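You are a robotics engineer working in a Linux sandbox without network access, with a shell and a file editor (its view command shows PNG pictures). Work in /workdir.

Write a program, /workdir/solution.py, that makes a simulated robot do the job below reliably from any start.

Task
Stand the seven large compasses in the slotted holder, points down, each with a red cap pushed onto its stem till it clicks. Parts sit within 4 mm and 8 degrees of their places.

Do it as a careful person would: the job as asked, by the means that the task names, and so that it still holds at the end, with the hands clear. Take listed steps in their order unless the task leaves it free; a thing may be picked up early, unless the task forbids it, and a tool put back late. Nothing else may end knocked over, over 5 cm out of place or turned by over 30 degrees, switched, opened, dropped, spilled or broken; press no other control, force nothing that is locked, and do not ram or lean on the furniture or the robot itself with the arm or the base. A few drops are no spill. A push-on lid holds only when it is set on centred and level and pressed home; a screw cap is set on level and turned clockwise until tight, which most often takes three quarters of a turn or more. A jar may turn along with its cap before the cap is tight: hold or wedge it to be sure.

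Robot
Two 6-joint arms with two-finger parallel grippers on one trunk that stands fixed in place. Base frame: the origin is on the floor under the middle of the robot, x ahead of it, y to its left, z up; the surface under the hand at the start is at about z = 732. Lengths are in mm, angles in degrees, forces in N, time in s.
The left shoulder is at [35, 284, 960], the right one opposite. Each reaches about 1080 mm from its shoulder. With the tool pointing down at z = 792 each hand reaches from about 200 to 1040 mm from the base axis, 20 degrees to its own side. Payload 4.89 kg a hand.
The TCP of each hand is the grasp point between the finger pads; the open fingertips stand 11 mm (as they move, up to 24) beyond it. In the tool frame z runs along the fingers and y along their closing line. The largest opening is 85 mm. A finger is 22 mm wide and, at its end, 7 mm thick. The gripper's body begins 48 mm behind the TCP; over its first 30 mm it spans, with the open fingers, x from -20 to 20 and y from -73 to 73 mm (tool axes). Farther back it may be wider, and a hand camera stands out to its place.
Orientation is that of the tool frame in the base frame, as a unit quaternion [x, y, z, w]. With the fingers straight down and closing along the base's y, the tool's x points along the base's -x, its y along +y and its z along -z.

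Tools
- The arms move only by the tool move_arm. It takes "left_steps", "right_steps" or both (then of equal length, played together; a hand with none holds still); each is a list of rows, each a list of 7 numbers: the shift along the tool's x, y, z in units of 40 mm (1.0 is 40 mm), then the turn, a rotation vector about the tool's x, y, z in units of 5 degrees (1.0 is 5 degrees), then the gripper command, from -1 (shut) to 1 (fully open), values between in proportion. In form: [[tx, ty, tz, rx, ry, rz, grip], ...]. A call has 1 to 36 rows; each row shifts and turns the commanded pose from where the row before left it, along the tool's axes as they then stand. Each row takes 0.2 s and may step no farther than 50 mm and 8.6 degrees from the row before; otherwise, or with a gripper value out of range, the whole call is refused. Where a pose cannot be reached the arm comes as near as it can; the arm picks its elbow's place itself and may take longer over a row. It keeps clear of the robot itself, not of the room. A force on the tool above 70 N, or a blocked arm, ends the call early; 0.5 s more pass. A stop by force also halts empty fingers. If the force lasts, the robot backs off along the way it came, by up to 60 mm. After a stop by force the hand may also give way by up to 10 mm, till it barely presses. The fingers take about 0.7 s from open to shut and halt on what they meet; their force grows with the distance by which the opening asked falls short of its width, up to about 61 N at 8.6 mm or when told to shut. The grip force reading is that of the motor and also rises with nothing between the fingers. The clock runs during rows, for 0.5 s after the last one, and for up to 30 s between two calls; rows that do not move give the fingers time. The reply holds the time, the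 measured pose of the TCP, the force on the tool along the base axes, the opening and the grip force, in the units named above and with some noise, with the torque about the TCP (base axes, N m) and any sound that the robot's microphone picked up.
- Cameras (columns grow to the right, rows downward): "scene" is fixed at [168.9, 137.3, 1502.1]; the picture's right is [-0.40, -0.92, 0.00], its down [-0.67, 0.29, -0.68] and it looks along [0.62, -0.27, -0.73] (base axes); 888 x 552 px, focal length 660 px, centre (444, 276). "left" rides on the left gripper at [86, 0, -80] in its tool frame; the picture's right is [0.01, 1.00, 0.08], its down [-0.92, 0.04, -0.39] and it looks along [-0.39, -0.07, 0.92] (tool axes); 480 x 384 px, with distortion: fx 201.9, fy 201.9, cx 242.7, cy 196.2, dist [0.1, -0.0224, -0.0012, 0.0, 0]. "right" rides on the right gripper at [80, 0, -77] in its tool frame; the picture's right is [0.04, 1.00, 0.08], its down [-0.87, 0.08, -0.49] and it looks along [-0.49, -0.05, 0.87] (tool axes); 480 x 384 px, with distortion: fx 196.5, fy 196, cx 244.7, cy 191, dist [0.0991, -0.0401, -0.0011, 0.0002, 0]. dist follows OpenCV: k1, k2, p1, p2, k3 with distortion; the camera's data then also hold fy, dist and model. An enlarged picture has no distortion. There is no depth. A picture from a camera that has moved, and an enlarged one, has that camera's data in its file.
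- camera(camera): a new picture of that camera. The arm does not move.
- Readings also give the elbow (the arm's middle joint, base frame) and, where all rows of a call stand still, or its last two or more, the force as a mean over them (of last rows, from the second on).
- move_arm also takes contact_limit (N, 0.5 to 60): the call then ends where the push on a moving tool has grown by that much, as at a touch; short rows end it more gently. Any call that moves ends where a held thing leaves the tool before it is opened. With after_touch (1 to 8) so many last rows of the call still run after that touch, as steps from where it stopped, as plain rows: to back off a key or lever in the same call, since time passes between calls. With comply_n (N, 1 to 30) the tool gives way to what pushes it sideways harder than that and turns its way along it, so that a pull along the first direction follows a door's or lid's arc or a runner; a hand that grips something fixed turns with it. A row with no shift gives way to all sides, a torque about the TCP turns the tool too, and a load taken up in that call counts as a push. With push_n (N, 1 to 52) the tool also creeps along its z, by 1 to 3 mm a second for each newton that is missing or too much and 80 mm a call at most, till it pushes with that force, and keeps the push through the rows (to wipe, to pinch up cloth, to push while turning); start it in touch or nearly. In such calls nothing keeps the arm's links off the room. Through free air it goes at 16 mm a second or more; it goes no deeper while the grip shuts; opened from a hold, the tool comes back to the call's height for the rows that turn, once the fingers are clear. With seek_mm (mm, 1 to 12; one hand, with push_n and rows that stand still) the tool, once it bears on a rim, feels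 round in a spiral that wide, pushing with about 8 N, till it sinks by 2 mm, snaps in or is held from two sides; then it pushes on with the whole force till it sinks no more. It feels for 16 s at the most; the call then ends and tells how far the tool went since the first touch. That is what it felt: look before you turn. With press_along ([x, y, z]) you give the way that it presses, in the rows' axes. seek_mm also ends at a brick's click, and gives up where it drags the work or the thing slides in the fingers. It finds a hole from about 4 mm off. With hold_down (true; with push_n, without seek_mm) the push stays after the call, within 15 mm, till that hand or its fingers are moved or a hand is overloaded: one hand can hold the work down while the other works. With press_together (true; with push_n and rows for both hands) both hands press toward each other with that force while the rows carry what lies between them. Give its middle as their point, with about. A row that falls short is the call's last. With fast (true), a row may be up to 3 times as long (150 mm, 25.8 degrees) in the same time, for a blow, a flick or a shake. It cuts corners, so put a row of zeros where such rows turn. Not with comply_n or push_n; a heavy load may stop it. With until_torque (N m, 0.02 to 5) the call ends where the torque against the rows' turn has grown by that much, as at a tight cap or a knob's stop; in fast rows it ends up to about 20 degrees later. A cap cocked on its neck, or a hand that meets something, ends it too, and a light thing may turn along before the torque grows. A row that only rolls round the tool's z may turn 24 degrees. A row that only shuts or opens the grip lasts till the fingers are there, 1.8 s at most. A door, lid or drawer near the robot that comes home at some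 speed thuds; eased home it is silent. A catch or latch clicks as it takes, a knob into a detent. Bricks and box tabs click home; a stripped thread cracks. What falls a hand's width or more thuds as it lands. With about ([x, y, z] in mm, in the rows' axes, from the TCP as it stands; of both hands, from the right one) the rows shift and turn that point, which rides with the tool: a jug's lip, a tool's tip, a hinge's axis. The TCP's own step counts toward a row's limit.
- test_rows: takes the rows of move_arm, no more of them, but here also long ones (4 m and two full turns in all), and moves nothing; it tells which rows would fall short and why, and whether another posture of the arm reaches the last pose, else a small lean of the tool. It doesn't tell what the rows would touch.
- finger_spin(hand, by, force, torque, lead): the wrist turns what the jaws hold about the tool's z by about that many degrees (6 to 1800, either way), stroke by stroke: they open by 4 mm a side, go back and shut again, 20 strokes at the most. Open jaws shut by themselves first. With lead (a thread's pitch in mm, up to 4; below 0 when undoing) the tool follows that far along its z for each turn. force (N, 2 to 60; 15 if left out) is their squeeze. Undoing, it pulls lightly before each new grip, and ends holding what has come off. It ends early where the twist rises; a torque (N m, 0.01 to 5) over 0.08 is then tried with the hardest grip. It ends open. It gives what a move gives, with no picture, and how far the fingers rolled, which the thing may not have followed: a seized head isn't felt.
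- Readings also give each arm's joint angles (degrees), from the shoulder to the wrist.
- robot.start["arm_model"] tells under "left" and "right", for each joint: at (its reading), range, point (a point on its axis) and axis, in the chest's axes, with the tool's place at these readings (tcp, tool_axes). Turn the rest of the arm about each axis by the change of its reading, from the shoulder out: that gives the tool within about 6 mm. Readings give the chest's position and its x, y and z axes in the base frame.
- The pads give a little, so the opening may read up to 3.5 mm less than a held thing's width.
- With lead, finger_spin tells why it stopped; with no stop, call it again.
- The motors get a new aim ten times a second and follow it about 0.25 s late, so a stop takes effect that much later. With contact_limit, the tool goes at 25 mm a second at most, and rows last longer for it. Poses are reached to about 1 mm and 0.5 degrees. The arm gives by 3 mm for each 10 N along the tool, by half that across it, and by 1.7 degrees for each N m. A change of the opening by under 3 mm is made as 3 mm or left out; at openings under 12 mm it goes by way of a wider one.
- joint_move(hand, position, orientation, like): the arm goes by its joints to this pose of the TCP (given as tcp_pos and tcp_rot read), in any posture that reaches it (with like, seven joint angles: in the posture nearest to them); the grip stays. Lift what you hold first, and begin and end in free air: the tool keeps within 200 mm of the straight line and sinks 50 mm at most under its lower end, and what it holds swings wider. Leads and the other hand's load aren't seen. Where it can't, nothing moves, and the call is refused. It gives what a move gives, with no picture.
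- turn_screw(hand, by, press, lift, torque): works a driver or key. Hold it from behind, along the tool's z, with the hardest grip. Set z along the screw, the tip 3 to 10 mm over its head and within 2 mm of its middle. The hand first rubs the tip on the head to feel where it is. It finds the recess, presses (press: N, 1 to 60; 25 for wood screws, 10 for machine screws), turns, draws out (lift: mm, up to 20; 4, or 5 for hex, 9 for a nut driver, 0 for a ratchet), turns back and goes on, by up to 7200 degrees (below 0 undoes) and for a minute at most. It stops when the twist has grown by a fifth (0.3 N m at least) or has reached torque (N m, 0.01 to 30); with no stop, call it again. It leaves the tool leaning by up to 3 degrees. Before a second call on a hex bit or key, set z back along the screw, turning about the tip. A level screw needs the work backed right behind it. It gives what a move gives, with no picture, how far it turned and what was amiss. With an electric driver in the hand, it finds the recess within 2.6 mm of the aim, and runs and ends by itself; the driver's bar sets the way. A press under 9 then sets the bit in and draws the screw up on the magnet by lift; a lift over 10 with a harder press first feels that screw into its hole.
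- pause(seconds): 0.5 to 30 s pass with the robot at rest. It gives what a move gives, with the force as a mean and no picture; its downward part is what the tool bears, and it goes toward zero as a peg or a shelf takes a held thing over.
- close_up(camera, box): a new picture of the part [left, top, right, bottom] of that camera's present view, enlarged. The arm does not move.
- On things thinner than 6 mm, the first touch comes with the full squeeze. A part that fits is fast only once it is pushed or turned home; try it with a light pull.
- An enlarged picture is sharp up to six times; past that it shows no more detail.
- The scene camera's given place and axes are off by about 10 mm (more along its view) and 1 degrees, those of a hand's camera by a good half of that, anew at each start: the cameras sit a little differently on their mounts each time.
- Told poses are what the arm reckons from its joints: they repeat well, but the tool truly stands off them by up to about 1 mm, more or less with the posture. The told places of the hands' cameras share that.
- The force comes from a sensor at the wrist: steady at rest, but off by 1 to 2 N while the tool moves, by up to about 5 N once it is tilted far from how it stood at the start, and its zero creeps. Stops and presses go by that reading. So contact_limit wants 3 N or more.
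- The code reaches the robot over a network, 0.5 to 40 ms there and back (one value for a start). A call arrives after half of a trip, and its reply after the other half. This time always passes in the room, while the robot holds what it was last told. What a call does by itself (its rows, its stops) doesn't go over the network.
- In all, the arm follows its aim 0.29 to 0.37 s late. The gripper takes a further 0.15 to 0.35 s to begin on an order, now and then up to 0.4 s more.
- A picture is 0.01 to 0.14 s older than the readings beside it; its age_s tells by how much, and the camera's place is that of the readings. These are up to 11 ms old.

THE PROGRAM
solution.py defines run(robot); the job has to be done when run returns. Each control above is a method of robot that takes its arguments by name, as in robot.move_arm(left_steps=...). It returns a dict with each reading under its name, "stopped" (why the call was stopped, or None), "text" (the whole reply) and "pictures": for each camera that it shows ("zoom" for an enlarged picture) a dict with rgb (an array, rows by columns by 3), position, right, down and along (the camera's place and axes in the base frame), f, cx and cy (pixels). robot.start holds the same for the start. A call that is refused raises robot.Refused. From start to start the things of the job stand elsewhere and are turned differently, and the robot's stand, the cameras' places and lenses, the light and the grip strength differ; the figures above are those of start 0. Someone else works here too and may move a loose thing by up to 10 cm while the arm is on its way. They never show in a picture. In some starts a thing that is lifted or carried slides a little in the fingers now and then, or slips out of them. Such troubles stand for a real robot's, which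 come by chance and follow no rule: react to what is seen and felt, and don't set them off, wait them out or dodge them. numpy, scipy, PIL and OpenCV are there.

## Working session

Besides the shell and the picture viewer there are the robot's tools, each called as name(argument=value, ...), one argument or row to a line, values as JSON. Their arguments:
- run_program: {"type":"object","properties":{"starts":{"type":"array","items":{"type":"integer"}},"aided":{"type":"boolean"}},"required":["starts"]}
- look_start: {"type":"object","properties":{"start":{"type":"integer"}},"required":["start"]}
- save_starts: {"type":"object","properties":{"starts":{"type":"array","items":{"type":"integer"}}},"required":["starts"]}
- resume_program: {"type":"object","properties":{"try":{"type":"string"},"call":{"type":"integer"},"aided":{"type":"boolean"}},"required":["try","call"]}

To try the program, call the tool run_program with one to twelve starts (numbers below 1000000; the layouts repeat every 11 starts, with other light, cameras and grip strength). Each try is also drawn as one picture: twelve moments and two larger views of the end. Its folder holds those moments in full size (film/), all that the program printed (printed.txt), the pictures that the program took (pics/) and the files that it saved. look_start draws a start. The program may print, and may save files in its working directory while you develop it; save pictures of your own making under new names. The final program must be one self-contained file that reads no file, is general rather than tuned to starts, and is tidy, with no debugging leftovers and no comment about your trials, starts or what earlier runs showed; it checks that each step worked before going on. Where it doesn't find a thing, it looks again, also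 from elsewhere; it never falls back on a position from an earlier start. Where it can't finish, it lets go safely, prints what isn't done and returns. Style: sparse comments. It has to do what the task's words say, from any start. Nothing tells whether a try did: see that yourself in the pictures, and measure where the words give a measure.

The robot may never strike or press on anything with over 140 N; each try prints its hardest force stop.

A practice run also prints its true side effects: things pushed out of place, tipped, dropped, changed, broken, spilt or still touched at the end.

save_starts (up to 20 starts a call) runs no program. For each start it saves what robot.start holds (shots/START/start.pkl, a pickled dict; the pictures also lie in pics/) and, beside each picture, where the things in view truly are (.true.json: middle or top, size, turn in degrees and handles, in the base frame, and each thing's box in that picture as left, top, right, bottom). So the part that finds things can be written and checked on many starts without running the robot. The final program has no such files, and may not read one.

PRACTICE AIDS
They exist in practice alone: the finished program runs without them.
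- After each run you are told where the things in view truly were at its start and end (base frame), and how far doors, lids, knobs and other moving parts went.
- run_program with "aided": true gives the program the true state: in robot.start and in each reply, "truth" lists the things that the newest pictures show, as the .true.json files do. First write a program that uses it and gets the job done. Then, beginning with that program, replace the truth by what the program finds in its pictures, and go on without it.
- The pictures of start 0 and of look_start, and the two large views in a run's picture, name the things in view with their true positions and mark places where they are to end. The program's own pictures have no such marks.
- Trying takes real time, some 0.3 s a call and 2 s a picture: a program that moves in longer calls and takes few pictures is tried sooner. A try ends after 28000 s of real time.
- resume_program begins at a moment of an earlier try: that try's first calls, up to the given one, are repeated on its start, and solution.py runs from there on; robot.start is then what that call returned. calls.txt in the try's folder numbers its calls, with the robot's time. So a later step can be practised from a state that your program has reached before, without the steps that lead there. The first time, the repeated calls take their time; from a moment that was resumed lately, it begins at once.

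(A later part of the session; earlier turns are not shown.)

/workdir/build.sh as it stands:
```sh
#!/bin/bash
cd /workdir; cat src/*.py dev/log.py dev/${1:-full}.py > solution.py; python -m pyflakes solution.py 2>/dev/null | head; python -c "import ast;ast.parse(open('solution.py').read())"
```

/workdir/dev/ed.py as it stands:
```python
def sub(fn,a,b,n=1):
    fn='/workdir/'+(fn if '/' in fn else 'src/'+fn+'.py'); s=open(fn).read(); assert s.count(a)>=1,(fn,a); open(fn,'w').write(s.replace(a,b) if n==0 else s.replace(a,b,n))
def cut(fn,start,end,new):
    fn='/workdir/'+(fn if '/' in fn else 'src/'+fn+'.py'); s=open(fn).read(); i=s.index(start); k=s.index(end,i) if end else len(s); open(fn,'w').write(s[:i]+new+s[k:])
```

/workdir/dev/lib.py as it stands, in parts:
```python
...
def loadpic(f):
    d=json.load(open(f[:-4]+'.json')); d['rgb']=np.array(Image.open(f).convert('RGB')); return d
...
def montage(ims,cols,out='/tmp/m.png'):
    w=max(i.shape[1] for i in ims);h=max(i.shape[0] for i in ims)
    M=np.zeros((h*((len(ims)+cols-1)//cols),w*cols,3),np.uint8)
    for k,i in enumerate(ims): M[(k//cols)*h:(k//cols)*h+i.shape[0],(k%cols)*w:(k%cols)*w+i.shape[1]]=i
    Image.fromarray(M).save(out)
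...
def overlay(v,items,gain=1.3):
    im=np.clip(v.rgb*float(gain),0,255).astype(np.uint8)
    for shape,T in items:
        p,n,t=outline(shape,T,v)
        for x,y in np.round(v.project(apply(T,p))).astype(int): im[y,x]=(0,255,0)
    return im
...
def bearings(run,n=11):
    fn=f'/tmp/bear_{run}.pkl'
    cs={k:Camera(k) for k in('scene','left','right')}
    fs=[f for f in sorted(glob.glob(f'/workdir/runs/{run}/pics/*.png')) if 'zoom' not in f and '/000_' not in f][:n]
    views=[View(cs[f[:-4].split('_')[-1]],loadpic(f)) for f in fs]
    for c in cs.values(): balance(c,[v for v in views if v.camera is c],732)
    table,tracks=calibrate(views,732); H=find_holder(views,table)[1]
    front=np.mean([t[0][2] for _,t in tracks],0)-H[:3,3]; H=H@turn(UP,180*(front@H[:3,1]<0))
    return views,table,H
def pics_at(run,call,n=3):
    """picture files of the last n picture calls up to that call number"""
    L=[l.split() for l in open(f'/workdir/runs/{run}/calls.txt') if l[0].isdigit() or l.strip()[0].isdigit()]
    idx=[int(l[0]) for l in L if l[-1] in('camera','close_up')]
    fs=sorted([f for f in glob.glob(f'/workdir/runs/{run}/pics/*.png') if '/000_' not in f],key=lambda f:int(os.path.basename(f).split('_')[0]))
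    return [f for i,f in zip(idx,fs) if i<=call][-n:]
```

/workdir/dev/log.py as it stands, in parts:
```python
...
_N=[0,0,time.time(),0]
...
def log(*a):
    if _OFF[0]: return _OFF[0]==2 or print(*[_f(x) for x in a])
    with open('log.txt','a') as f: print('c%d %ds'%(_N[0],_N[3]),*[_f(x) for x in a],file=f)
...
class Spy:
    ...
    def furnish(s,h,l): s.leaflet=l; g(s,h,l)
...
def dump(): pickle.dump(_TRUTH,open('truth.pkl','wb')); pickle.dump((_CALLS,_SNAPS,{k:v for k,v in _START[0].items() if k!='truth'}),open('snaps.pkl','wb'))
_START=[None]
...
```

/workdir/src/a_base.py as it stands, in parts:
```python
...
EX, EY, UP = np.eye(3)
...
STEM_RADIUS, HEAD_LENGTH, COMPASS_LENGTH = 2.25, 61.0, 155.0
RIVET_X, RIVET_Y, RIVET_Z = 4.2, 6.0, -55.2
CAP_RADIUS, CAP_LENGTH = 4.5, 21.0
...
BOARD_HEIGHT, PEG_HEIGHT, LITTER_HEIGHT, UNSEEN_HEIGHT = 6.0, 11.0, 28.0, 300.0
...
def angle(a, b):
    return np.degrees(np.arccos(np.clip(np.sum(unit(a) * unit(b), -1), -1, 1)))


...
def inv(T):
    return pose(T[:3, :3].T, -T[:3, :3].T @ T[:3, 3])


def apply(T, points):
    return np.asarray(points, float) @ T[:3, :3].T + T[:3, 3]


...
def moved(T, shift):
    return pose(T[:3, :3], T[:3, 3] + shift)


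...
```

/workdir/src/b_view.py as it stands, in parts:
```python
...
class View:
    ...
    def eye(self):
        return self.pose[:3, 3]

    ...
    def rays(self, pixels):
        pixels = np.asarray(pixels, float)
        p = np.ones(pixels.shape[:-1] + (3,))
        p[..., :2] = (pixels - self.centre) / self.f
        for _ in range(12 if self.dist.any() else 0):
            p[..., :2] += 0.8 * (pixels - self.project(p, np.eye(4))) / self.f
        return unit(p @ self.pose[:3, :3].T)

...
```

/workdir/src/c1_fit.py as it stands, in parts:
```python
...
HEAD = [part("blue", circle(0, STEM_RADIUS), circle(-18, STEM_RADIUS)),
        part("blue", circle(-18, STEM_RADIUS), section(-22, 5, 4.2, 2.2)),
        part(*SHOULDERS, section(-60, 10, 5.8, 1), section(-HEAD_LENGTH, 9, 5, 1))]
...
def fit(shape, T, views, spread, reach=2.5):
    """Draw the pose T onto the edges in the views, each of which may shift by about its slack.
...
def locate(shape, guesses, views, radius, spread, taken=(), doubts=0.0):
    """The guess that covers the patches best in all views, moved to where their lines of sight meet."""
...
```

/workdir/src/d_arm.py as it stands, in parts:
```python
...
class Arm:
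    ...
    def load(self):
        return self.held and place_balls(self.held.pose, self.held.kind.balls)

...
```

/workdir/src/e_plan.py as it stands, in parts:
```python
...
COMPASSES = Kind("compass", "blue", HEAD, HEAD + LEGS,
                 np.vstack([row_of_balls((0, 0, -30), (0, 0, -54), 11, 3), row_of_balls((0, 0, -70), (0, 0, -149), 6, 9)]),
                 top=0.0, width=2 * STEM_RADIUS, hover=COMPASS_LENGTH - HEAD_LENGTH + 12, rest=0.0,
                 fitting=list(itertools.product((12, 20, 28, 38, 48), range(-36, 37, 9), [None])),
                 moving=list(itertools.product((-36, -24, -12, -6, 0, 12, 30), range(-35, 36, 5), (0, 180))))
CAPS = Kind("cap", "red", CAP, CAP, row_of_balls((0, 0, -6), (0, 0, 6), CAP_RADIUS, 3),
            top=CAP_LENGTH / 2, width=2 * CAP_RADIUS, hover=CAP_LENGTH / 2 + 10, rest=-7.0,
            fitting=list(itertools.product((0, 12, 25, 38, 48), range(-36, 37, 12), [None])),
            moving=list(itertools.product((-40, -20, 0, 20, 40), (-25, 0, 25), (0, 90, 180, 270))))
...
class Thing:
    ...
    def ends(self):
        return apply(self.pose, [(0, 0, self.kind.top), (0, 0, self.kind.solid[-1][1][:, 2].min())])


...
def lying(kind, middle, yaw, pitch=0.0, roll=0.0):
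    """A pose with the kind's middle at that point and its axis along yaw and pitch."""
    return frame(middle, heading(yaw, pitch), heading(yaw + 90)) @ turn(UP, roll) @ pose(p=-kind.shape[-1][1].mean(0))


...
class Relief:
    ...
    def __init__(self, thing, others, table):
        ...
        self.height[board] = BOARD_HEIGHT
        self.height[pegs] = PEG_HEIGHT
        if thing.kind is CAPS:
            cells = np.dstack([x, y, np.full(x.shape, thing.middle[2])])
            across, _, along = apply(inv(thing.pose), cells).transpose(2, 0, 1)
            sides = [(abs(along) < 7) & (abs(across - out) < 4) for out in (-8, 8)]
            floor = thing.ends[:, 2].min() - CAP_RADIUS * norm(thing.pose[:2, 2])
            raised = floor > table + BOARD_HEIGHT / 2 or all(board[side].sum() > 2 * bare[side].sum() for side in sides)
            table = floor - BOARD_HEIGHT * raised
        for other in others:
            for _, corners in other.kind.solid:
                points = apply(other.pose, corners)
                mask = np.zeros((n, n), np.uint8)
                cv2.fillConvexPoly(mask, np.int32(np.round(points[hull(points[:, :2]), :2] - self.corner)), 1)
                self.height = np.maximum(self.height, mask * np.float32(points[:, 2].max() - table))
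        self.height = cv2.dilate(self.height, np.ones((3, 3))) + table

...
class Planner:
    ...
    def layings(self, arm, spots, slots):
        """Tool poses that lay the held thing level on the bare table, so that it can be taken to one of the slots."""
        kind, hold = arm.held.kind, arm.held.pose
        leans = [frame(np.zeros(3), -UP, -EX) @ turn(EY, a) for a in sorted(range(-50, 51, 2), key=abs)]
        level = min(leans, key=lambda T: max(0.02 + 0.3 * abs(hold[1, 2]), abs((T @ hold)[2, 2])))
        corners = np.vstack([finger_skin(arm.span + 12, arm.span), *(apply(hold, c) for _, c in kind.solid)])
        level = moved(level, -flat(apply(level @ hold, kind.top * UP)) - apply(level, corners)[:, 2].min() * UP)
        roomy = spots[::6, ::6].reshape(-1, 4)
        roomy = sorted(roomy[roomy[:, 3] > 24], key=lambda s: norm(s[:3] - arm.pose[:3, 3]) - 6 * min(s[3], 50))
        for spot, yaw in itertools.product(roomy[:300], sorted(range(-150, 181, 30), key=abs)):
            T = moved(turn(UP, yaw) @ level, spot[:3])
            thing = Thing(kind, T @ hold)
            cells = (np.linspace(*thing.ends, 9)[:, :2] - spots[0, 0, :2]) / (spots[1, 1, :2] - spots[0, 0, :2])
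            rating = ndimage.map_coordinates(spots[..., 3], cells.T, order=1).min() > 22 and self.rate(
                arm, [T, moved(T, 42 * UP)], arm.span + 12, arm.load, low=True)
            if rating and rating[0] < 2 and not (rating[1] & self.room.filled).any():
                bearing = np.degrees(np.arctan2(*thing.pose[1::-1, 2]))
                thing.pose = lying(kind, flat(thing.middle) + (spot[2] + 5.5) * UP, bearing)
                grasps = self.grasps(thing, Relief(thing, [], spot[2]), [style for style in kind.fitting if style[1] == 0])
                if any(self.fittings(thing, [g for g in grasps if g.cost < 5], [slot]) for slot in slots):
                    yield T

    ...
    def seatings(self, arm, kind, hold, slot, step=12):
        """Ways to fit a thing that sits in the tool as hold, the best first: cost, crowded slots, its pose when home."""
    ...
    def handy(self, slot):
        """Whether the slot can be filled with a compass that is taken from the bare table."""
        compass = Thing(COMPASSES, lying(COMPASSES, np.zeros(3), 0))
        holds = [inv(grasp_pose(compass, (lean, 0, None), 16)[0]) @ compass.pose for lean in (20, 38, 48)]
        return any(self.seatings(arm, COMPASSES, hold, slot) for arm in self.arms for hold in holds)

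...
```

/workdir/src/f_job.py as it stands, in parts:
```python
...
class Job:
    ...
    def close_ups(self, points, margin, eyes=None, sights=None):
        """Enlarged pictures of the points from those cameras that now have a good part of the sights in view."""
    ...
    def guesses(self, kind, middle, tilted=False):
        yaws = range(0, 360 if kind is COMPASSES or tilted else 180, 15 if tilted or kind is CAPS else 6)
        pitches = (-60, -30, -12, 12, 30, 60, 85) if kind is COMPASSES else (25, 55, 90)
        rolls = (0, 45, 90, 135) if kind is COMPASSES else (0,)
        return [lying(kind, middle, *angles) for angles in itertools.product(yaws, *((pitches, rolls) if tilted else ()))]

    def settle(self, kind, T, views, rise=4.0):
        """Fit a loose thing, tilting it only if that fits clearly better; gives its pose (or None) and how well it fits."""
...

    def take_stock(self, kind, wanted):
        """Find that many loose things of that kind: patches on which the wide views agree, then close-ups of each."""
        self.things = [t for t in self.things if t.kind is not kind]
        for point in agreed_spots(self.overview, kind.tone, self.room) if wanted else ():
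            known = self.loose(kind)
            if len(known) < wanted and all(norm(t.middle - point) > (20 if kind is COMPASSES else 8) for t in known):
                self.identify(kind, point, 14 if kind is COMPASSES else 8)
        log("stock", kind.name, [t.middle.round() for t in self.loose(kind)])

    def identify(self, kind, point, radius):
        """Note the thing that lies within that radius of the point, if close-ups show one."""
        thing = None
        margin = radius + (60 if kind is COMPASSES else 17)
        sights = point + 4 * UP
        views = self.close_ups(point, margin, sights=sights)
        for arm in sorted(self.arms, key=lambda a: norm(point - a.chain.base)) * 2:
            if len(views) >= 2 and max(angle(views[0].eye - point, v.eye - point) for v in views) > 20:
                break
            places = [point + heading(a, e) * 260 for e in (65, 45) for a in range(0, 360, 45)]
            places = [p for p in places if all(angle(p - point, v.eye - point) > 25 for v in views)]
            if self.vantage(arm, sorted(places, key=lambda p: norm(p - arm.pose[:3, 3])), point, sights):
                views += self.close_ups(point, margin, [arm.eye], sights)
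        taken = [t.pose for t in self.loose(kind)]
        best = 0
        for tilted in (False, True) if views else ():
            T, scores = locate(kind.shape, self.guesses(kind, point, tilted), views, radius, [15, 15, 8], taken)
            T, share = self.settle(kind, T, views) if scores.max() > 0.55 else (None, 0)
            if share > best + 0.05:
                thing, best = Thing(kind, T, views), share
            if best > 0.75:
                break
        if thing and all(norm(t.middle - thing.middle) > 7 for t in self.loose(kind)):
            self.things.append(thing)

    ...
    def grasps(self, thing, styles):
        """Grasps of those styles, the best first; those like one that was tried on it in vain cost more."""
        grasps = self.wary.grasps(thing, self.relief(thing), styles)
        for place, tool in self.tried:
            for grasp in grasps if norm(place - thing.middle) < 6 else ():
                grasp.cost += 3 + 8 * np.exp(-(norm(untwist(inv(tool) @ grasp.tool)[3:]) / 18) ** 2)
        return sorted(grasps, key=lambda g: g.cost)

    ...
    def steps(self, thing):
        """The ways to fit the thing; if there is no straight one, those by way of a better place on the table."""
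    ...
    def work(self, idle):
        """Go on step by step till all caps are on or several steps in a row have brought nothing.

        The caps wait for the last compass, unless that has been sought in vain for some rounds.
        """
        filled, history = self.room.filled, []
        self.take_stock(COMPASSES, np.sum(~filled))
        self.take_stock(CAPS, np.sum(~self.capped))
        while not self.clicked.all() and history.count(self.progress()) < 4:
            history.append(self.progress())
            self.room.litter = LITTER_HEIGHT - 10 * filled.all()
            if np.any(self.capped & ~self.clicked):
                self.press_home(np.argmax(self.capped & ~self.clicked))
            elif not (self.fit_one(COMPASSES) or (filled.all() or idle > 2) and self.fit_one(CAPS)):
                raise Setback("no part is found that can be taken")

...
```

View /tmp/m.png

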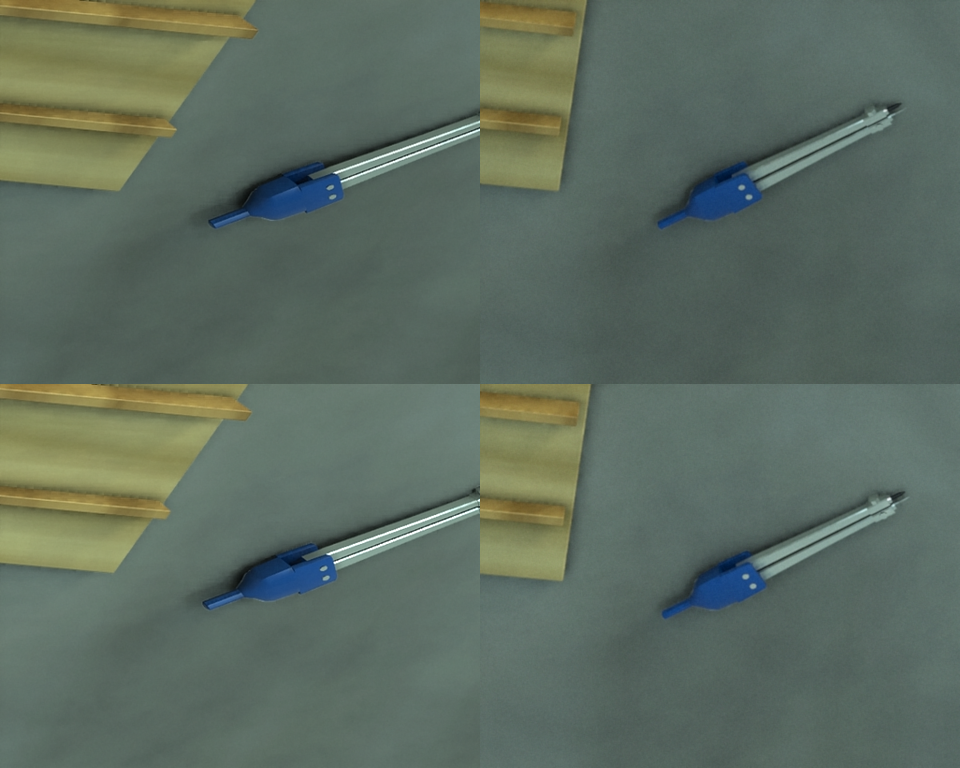

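```bash
cd /workdir && cat > dev/t52b.py <<'E'
exec(open('/workdir/dev/lib.py').read())
_OFF[0]=2
class R:
    start=pickle.load(open('/workdir/shots/52/start.pkl','rb'))
    class Refused(Exception): pass
def mk():
    j=Job(R)
    ms,H,leaf=pickle.load(open('/tmp/j52.pkl','rb'))
    for e,(m,w) in zip(j.eyes,ms): e.mount=m; e.white=w
    j.room.furnish(H,leaf)
    vs=[View(j.eyes[k],loadpic(f'/workdir/runs/042_start52/pics/{n}_zoom.png')) for k,n in((1,1194),(2,1195))]
    j.close_ups=lambda *a,**k:vs
    j.identify(COMPASSES,np.array([840,335,728.6]),14)
    return j
if __name__=='__main__':
    j=mk(); t=j.things[0]; print(t.pose)
    for filled in ([],[0,1,2,3,5,6]):
        j.room.filled[:]=False; j.room.filled[filled]=True
        print('handy',[j.wary.handy(s) for s in range(7)],[j.planner.handy(s) for s in range(7)])
        for st in (COMPASSES.fitting,COMPASSES.moving):
            g=j.grasps(t,st); print(len(g),[(x.arm.name[0],x.style,round(x.cost,1)) for x in g[:5]])
        print([(s.slot,round(s.cost,1),s.direct) for s in j.steps(t)][:10])
E
python dev/t52b.py
```

```text
[[  0.84  -0.01   0.54 867.24]
 [  0.54   0.04  -0.84 301.62]
 [ -0.01   1.     0.03 724.96]
 [  0.     0.     0.     1.  ]]
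handy [True, True, True, True, True, True, True] [True, True, True, True, True, True, True]
0 []
0 []
[]
handy [True, True, True, True, True, True, True] [True, True, True, True, True, True, True]
0 []
0 []
[]
```

```bash
cd /workdir && cp -r src dev/src_ctx8 && python - <<'E'
exec(open('dev/ed.py').read())
sub('e_plan','''            table = floor - BOARD_HEIGHT * raised
''','''            table = floor - BOARD_HEIGHT * raised
        else:
            table = min(table, thing.ends[0, 2] - STEM_HEIGHT)
''')
sub('e_plan','(spot[2] + 5.5) * UP','(spot[2] + STEM_HEIGHT) * UP')
sub('a_base','''RIVET_X, RIVET_Y''','''STEM_HEIGHT = 5.5  # of the stem's axis when the compass lies flat
RIVET_X, RIVET_Y''')
E
python dev/t52b.py; grep -n "^HEAD\b\|^HEAD =\|^LEGS" -A6 src/*.py | head -40
```

```text
[[  0.84  -0.01   0.54 867.24]
 [  0.54   0.04  -0.84 301.62]
 [ -0.01   1.     0.03 724.96]
 [  0.     0.     0.     1.  ]]
handy [True, True, True, True, True, True, True] [True, True, True, True, True, True, True]
3 [('l', (28, 0, None), np.float64(4.6)), ('l', (20, 0, None), np.float64(4.7)), ('l', (12, 0, None), np.float64(5.4))]
19 [('l', (0, 0, 0), np.float64(2.5)), ('l', (0, 0, 180), np.float64(2.5)), ('l', (-6, 0, 180), np.float64(3.9)), ('l', (-6, 0, 0), np.float64(3.9)), ('l', (12, 0, 0), np.float64(4.1))]
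[(np.int64(1), np.float64(5.2), True), (np.int64(2), np.float64(4.6), True), (np.int64(3), np.float64(4.6), True), (np.int64(4), np.float64(4.6), True), (np.int64(5), np.float64(4.6), True), (np.int64(6), np.float64(4.6), True)]
handy [True, True, True, True, True, True, True] [True, True, True, True, True, True, True]
3 [('l', (28, 0, None), np.float64(4.6)), ('l', (20, 0, None), np.float64(4.7)), ('l', (12, 0, None), np.float64(5.4))]
19 [('l', (0, 0, 0), np.float64(2.5)), ('l', (0, 0, 180), np.float64(2.5)), ('l', (-6, 0, 180), np.float64(3.9)), ('l', (-6, 0, 0), np.float64(3.9)), ('l', (12, 0, 0), np.float64(4.1))]
[(np.int64(4), np.float64(4.6), True)]
src/c1_fit.py:23:HEAD = [part("blue", circle(0, STEM_RADIUS), circle(-18, STEM_RADIUS)),
src/c1_fit.py-24-        part("blue", circle(-18, STEM_RADIUS), section(-22, 5, 4.2, 2.2)),
src/c1_fit.py-25-        part(*SHOULDERS, section(-60, 10, 5.8, 1), section(-HEAD_LENGTH, 9, 5, 1))]
src/c1_fit.py:26:LEGS = [part("metal", section(-HEAD_LENGTH, 3.55, 2.3, 0.3, side * 4.25), section(-133, 2.2, 2.2, 0.3, side * 2.9))
src/c1_fit.py-27-        for side in (-1, 1)] + [part("metal", section(-133, 5.3, 2.6, 0.3), section(-145.5, 5.3, 2.6, 0.3))]
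src/c1_fit.py-28-CAP = [part("red", *(circle(end * (CAP_LENGTH / 2 - down), CAP_RADIUS - inward)
src/c1_fit.py-29-                     for end in (-1, 1) for down, inward in ((0.15, 0.55), (0.65, 0.05))))]
src/c1_fit.py-30-SLOT_X = (np.arange(COUNT) - (COUNT - 1) / 2) * PITCH
src/c1_fit.py-31-SLOTS = [part("dark", section(0, 9, 3.6, x=x)) for x in SLOT_X]
src/c1_fit.py-32-
```

```bash
cd /workdir && cat > /tmp/t.py <<'E'
exec(open('/workdir/dev/lib.py').read())
run='/workdir/runs/042_start52'
L=[l.split() for l in open(run+'/calls.txt')]; L=[l for l in L if l and l[0].isdigit()]
calls=[(int(l[0]),float(l[1])) for l in L if l[-1] in('camera','close_up')]
fs=sorted([f for f in glob.glob(run+'/pics/*.png') if '/000_' not in f],key=lambda f:int(os.path.basename(f).split('_')[0]))
sel=[(c,f) for c,f in zip(calls,fs) if 284<c[1]<400]
print(len(sel),[c for c,f in sel])
ims=[]
for c,f in sel[:48]:
    im=cv2.resize(loadpic(f)['rgb'],(200,160),interpolation=cv2.INTER_AREA).copy(); cv2.putText(im,'%d %d'%c,(2,12),0,0.4,(255,255,0)); ims.append(im)
montage(ims,8)
E
python /tmp/t.py
```

```text
32 [(171, 285.4), (172, 285.4), (173, 285.4), (176, 293.4), (181, 302.5), (186, 321.8), (187, 321.8), (188, 321.8), (190, 323.7), (191, 323.7), (192, 323.8), (198, 340.0), (199, 340.0), (200, 340.0), (203, 347.8), (208, 356.9), (216, 376.1), (217, 376.1), (221, 387.9), (222, 387.9), (224, 389.4), (225, 389.4), (227, 390.9), (228, 390.9), (230, 392.4), (231, 392.4), (233, 397.0), (234, 397.0), (235, 397.1), (237, 398.8), (238, 398.8), (239, 398.8)]
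```

View /tmp/m.png

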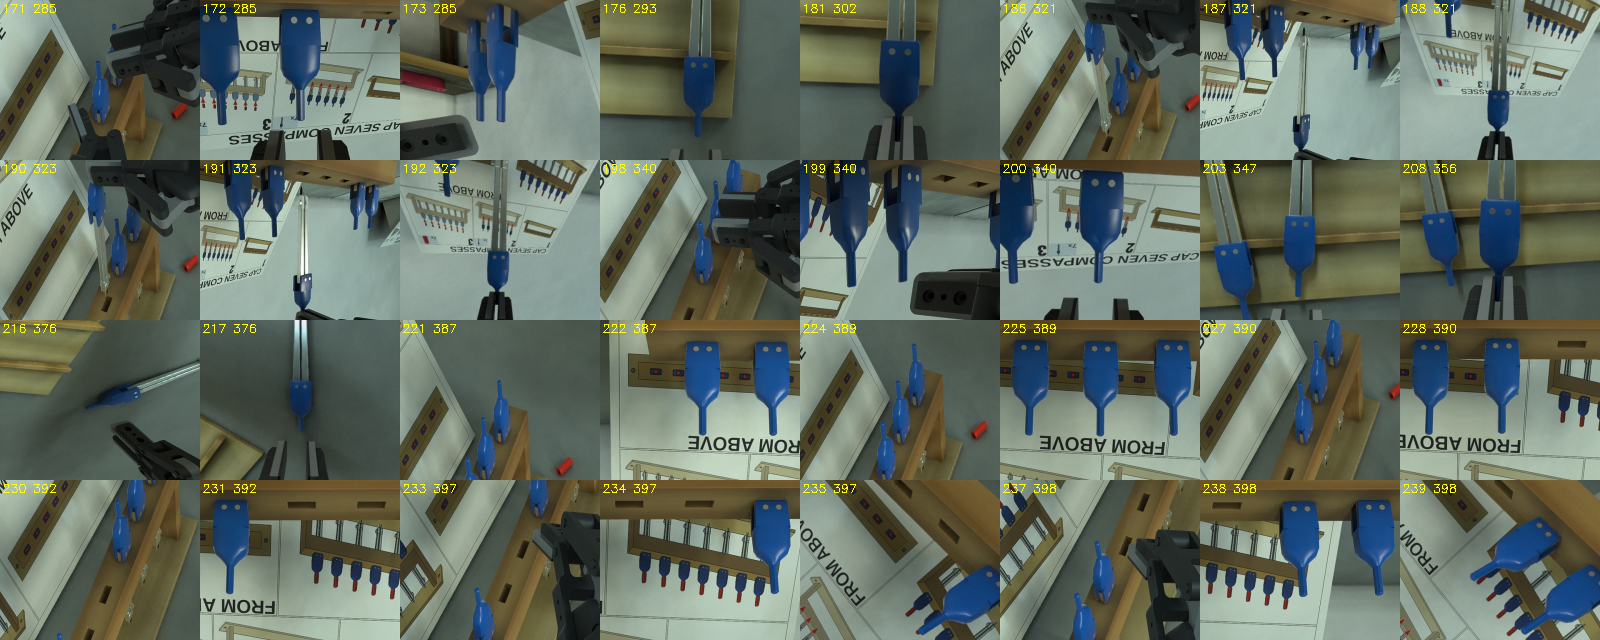

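```bash
cd /workdir && sed -n 200,221p runs/042_start52/calls.txt; cat > /tmp/t.py <<'E'
__name__='x'
exec(open('/workdir/dev/t52b.py').read())
run='/workdir/runs/042_start52'
L=[l.split() for l in open(run+'/calls.txt')]; L=[l for l in L if l and l[0].isdigit()]
calls=[int(l[0]) for l in L if l[-1] in('camera','close_up')]
fs=dict(zip(calls,sorted([f for f in glob.glob(run+'/pics/*.png') if '/000_' not in f],key=lambda f:int(os.path.basename(f).split('_')[0]))))
j=mk(); arm=j.arms[1]
_OFF[0]=True
v=View(arm.eye,loadpic(fs[203])); v2=View(arm.eye,loadpic(fs[208]))
print(v.eye,v2.eye)
d=v.rays(np.array([275.,190.])); p=v.eye+d*(j.room.table+19-v.eye[2])/d[2]
T,sc=locate(HEAD,j.guesses(COMPASSES,p),[v],14,[15,15,2]); T,sh=j.settle(COMPASSES,T,[v]); print(T)
tool=v2.told@inv(arm.eye.bracket); print(tool)
T2,sh=fit(HEAD,locate(HEAD,[moved(T,14*UP-30*tool[:3,2])],[v2],6,[3]*3)[0],[v2],[2,2,4,6,4,8]); print(T2,sh, angle(T2[:3,2],T[:3,2]))
j.room.filled[[0,1,2,5,6]]=True
for X in (moved(T,14*UP-30*tool[:3,2]),T2):
    print([[round(s[0],1) for s in j.planner.seatings(arm,COMPASSES,inv(tool)@X,s)] for s in (3,4)])
montage([overlay(v,[(HEAD,T)]),overlay(v2,[(HEAD,T2)])],2)
E
python /tmp/t.py
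```

```text
200 340.0 s close_up
201 342.2 s move_arm
202 347.8 s move_arm
203 347.8 s close_up
204 349.4 s move_arm
205 352.7 s move_arm
206 354.4 s move_arm
207 356.9 s move_arm
208 356.9 s close_up
209 362.6 s move_arm
210 363.7 s move_arm
211 366.2 s move_arm
212 369.2 s move_arm
213 372.7 s move_arm
214 374.2 s move_arm
215 376.1 s move_arm
216 376.1 s close_up
217 376.1 s close_up
218 381.8 s move_arm
219 383.9 s move_arm
220 387.9 s move_arm
221 387.9 s close_up
[753.8  101.01 893.81] [752.7  101.09 897.41]
  settle compass [812 85.41 745] [0.98 -0.21 -0.00] [0.97]
[[  0.21   0.     0.98 812.44]
 [  0.98   0.    -0.21  85.41]
 [ -0.     1.    -0.   744.55]
 [  0.     0.     0.     1.  ]]
[[ -0.96   0.21  -0.21 818.1 ]
 [  0.2    0.98   0.05  84.33]
 [  0.21   0.    -0.98 805.08]
 [  0.     0.     0.     1.  ]]
[[  0.2    0.12   0.97 820.07]
 [  0.98  -0.    -0.2   84.22]
 [ -0.02   0.99  -0.12 782.12]
 [  0.     0.     0.     1.  ]] [0.86] 6.848838357838616
[[np.float64(1.4)], [np.float64(1.5)]]
[[], []]
```

View /tmp/m.png

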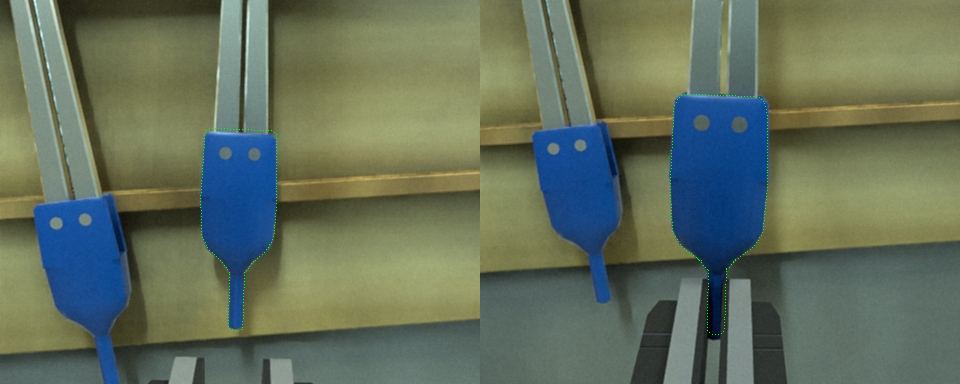

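```bash
cd /workdir && cat > dev/cover.py <<'E'
__name__='x'
exec(open('/workdir/dev/t52b.py').read())
j=mk(); j.things=[]; j.find_mouth=lambda c:True
kind=COMPASSES if sys.argv[1]=='compass' else CAPS
rnd=np.random.default_rng(int(sys.argv[2])); H=j.room.holder; t0=time.time(); n=0; res=[]
while time.time()-t0<float(sys.argv[3]):
    j.room.filled[:]=True; j.room.litter=18
    if kind is COMPASSES: j.room.filled[rnd.integers(7)]=False; j.room.litter=28
    loc=np.array([rnd.uniform(-420,420),rnd.uniform(45,420),0]); p=apply(H,loc); dz=rnd.uniform(-3,3); yaw=rnd.uniform(-180,180)
    p[2]=j.room.table+(5.5 if kind is COMPASSES else 4.5)+dz
    t=Thing(kind,lying(kind,p,yaw,rnd.uniform(-2,2),rnd.uniform(-3,3))); j.things=[t]
    if apply(inv(H),t.ends)[:,1].min()<40: continue
    s=j.steps(t); res.append(2 if not s else 0 if s[0].direct else 1)
    if not s: print('none',apply(inv(H),t.ends[0])[:2].round(),round(yaw),round(dz,1),flush=True)
print(kind.name,'direct/indirect/none',np.bincount(res,minlength=3))
E
(python dev/cover.py compass 1 240 > /tmp/c1.txt &) ; python dev/cover.py cap 1 240; sleep 8; cat /tmp/c1.txt
```

```text
cap direct/indirect/none [3406  226    0]
none [130.  40.] 63 -1.9
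none [15. 65.] 91 -2.3
none [-4. 47.] 66 -2.1
none [-113.   64.] 89 -0.4
none [-19.  41.] -65 0.1
none [77. 72.] -97 -2.1
none [-42.  50.] 89 2.2
none [90. 45.] 81 -3.0
none [40. 65.] -99 -2.6
none [-125.   45.] -82 -1.6
none [-131.   40.] -54 -2.0
none [ 7. 74.] -87 -1.9
none [108.  75.] 92 -2.1
none [118.  50.] -76 1.2
none [57. 60.] -97 0.2
none [-41.  51.] 89 1.3
none [-131.   60.] -84 -2.5
none [164.  43.] 63 2.1
none [143.  43.] -88 1.3
none [-27.  42.] 83 -2.7
none [57. 65.] -87 -2.7
none [22. 58.] -84 1.8
none [113.  68.] 90 -1.5
none [-75.  53.] 75 -0.1
none [107.  66.] -84 -2.9
none [-4. 70.] -101 -1.4
none [89. 62.] 74 0.2
none [-83.  65.] -90 0.2
none [14. 74.] -82 -2.3
none [44. 78.] -87 -1.6
none [35. 47.] -84 1.6
none [-25.  42.] -62 -2.7
none [-51.  75.] 82 -1.5
compass direct/indirect/none [5046  340   33]
```

```bash
cd /workdir && python - <<'E'
exec(open('dev/ed.py').read())
sub('f_job','def take_stock(self, kind, wanted):','def take_stock(self, kind, wanted, closer):')
sub('f_job','self.identify(kind, point, 14 if kind is COMPASSES else 8)','self.identify(kind, point, 14 if kind is COMPASSES else 8, closer)')
sub('f_job','''    def identify(self, kind, point, radius):
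        """Note the thing that lies within that radius of the point, if close-ups show one."""
''','''    def identify(self, kind, point, radius, closer=False):
        """Note the thing that close-ups show within that radius of the point; with closer, the cameras first go near it."""
''')
sub('f_job','''        views = self.close_ups(point, margin, sights=sights)
''','''        views = [] if closer else self.close_ups(point, margin, sights=sights)
''')
sub('f_job','''        self.take_stock(COMPASSES, np.sum(~filled))
        self.take_stock(CAPS, np.sum(~self.capped))
''','''        for kind, placed in ((COMPASSES, filled), (CAPS, self.capped)):
            self.take_stock(kind, np.sum(~placed), closer=idle % 2 == 1)
''')
E
cat dev/full.py dev/exp12.py | head -60; cat dev/sum.sh
```

```text
def run(robot):
    _START[0]=robot.start
    job=Job(Spy(robot))
    try: job.run()
    except Exception: print(traceback.format_exc()[-600:]); log(traceback.format_exc())
    dump(); log('real',time.time()-_N[2])
def run(robot):
    name='034_start4012' if robot.start['time_s']<1200 else '034_start60004'
    rec=Record(name); now=_plain(robot.start)
    job,_=rec.job(rec.snaps[-1],Spy(robot),full=True); job.arms[0].readings.update(now); job.room.litter=18
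    for a in job.arms: a.exit=[]; a.opening=OPEN
    if name=='034_start4012':
        rate=job.planner.rate; job.planner.rate=lambda arm,poses,opening: rate(arm,poses,opening) if opening>50 else None
    try: job.run()
    except Exception: log(traceback.format_exc())
    log('real',time.time()-_N[2])
#!/bin/bash
for d in $(ls -d /workdir/runs/$1_* | sort -V); do echo "== $(basename $d) $(tail -1 $d/log.txt) hooks $(grep -c 's   hook' $d/log.txt) moves $(grep -c MOVE $d/log.txt) $(cut -c1-60 $d/printed.txt | head -1)"; grep SETBACK $d/log.txt | sed 's/\[run.* \([a-z_]* [a-z_]*\)\]/[\1]/; s/SETBACK//' | cut -c1-130 | head -${2:-6}; done
```

```bash
cd /workdir && python - <<'E'
import pickle,numpy as np
from PIL import Image
s=pickle.load(open('shots/52/start.pkl','rb')); print(int(s['pictures']['scene']['rgb'].sum())%3, int(np.array(Image.open('runs/042_start52/pics/000_scene.png').convert('RGB')).sum())%3)
k=(int(s['pictures']['scene']['rgb'].sum())+1)%3
open('dev/exp13.py','w').write(f'''def run(robot):
    _START[0]=robot.start
    job=Job(Spy(robot))
    if int(robot.start['pictures']['scene']['rgb'].sum())%3=={k}:
        log('FORCED closer'); ts=job.take_stock; job.take_stock=lambda kind,wanted,closer: ts(kind,wanted,not closer)
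    try: job.run()
    except Exception: print(traceback.format_exc()[-600:]); log(traceback.format_exc())
    dump(); log('real',time.time()-_N[2])
''')
E
./build.sh exp13
```

```text
0 0
```

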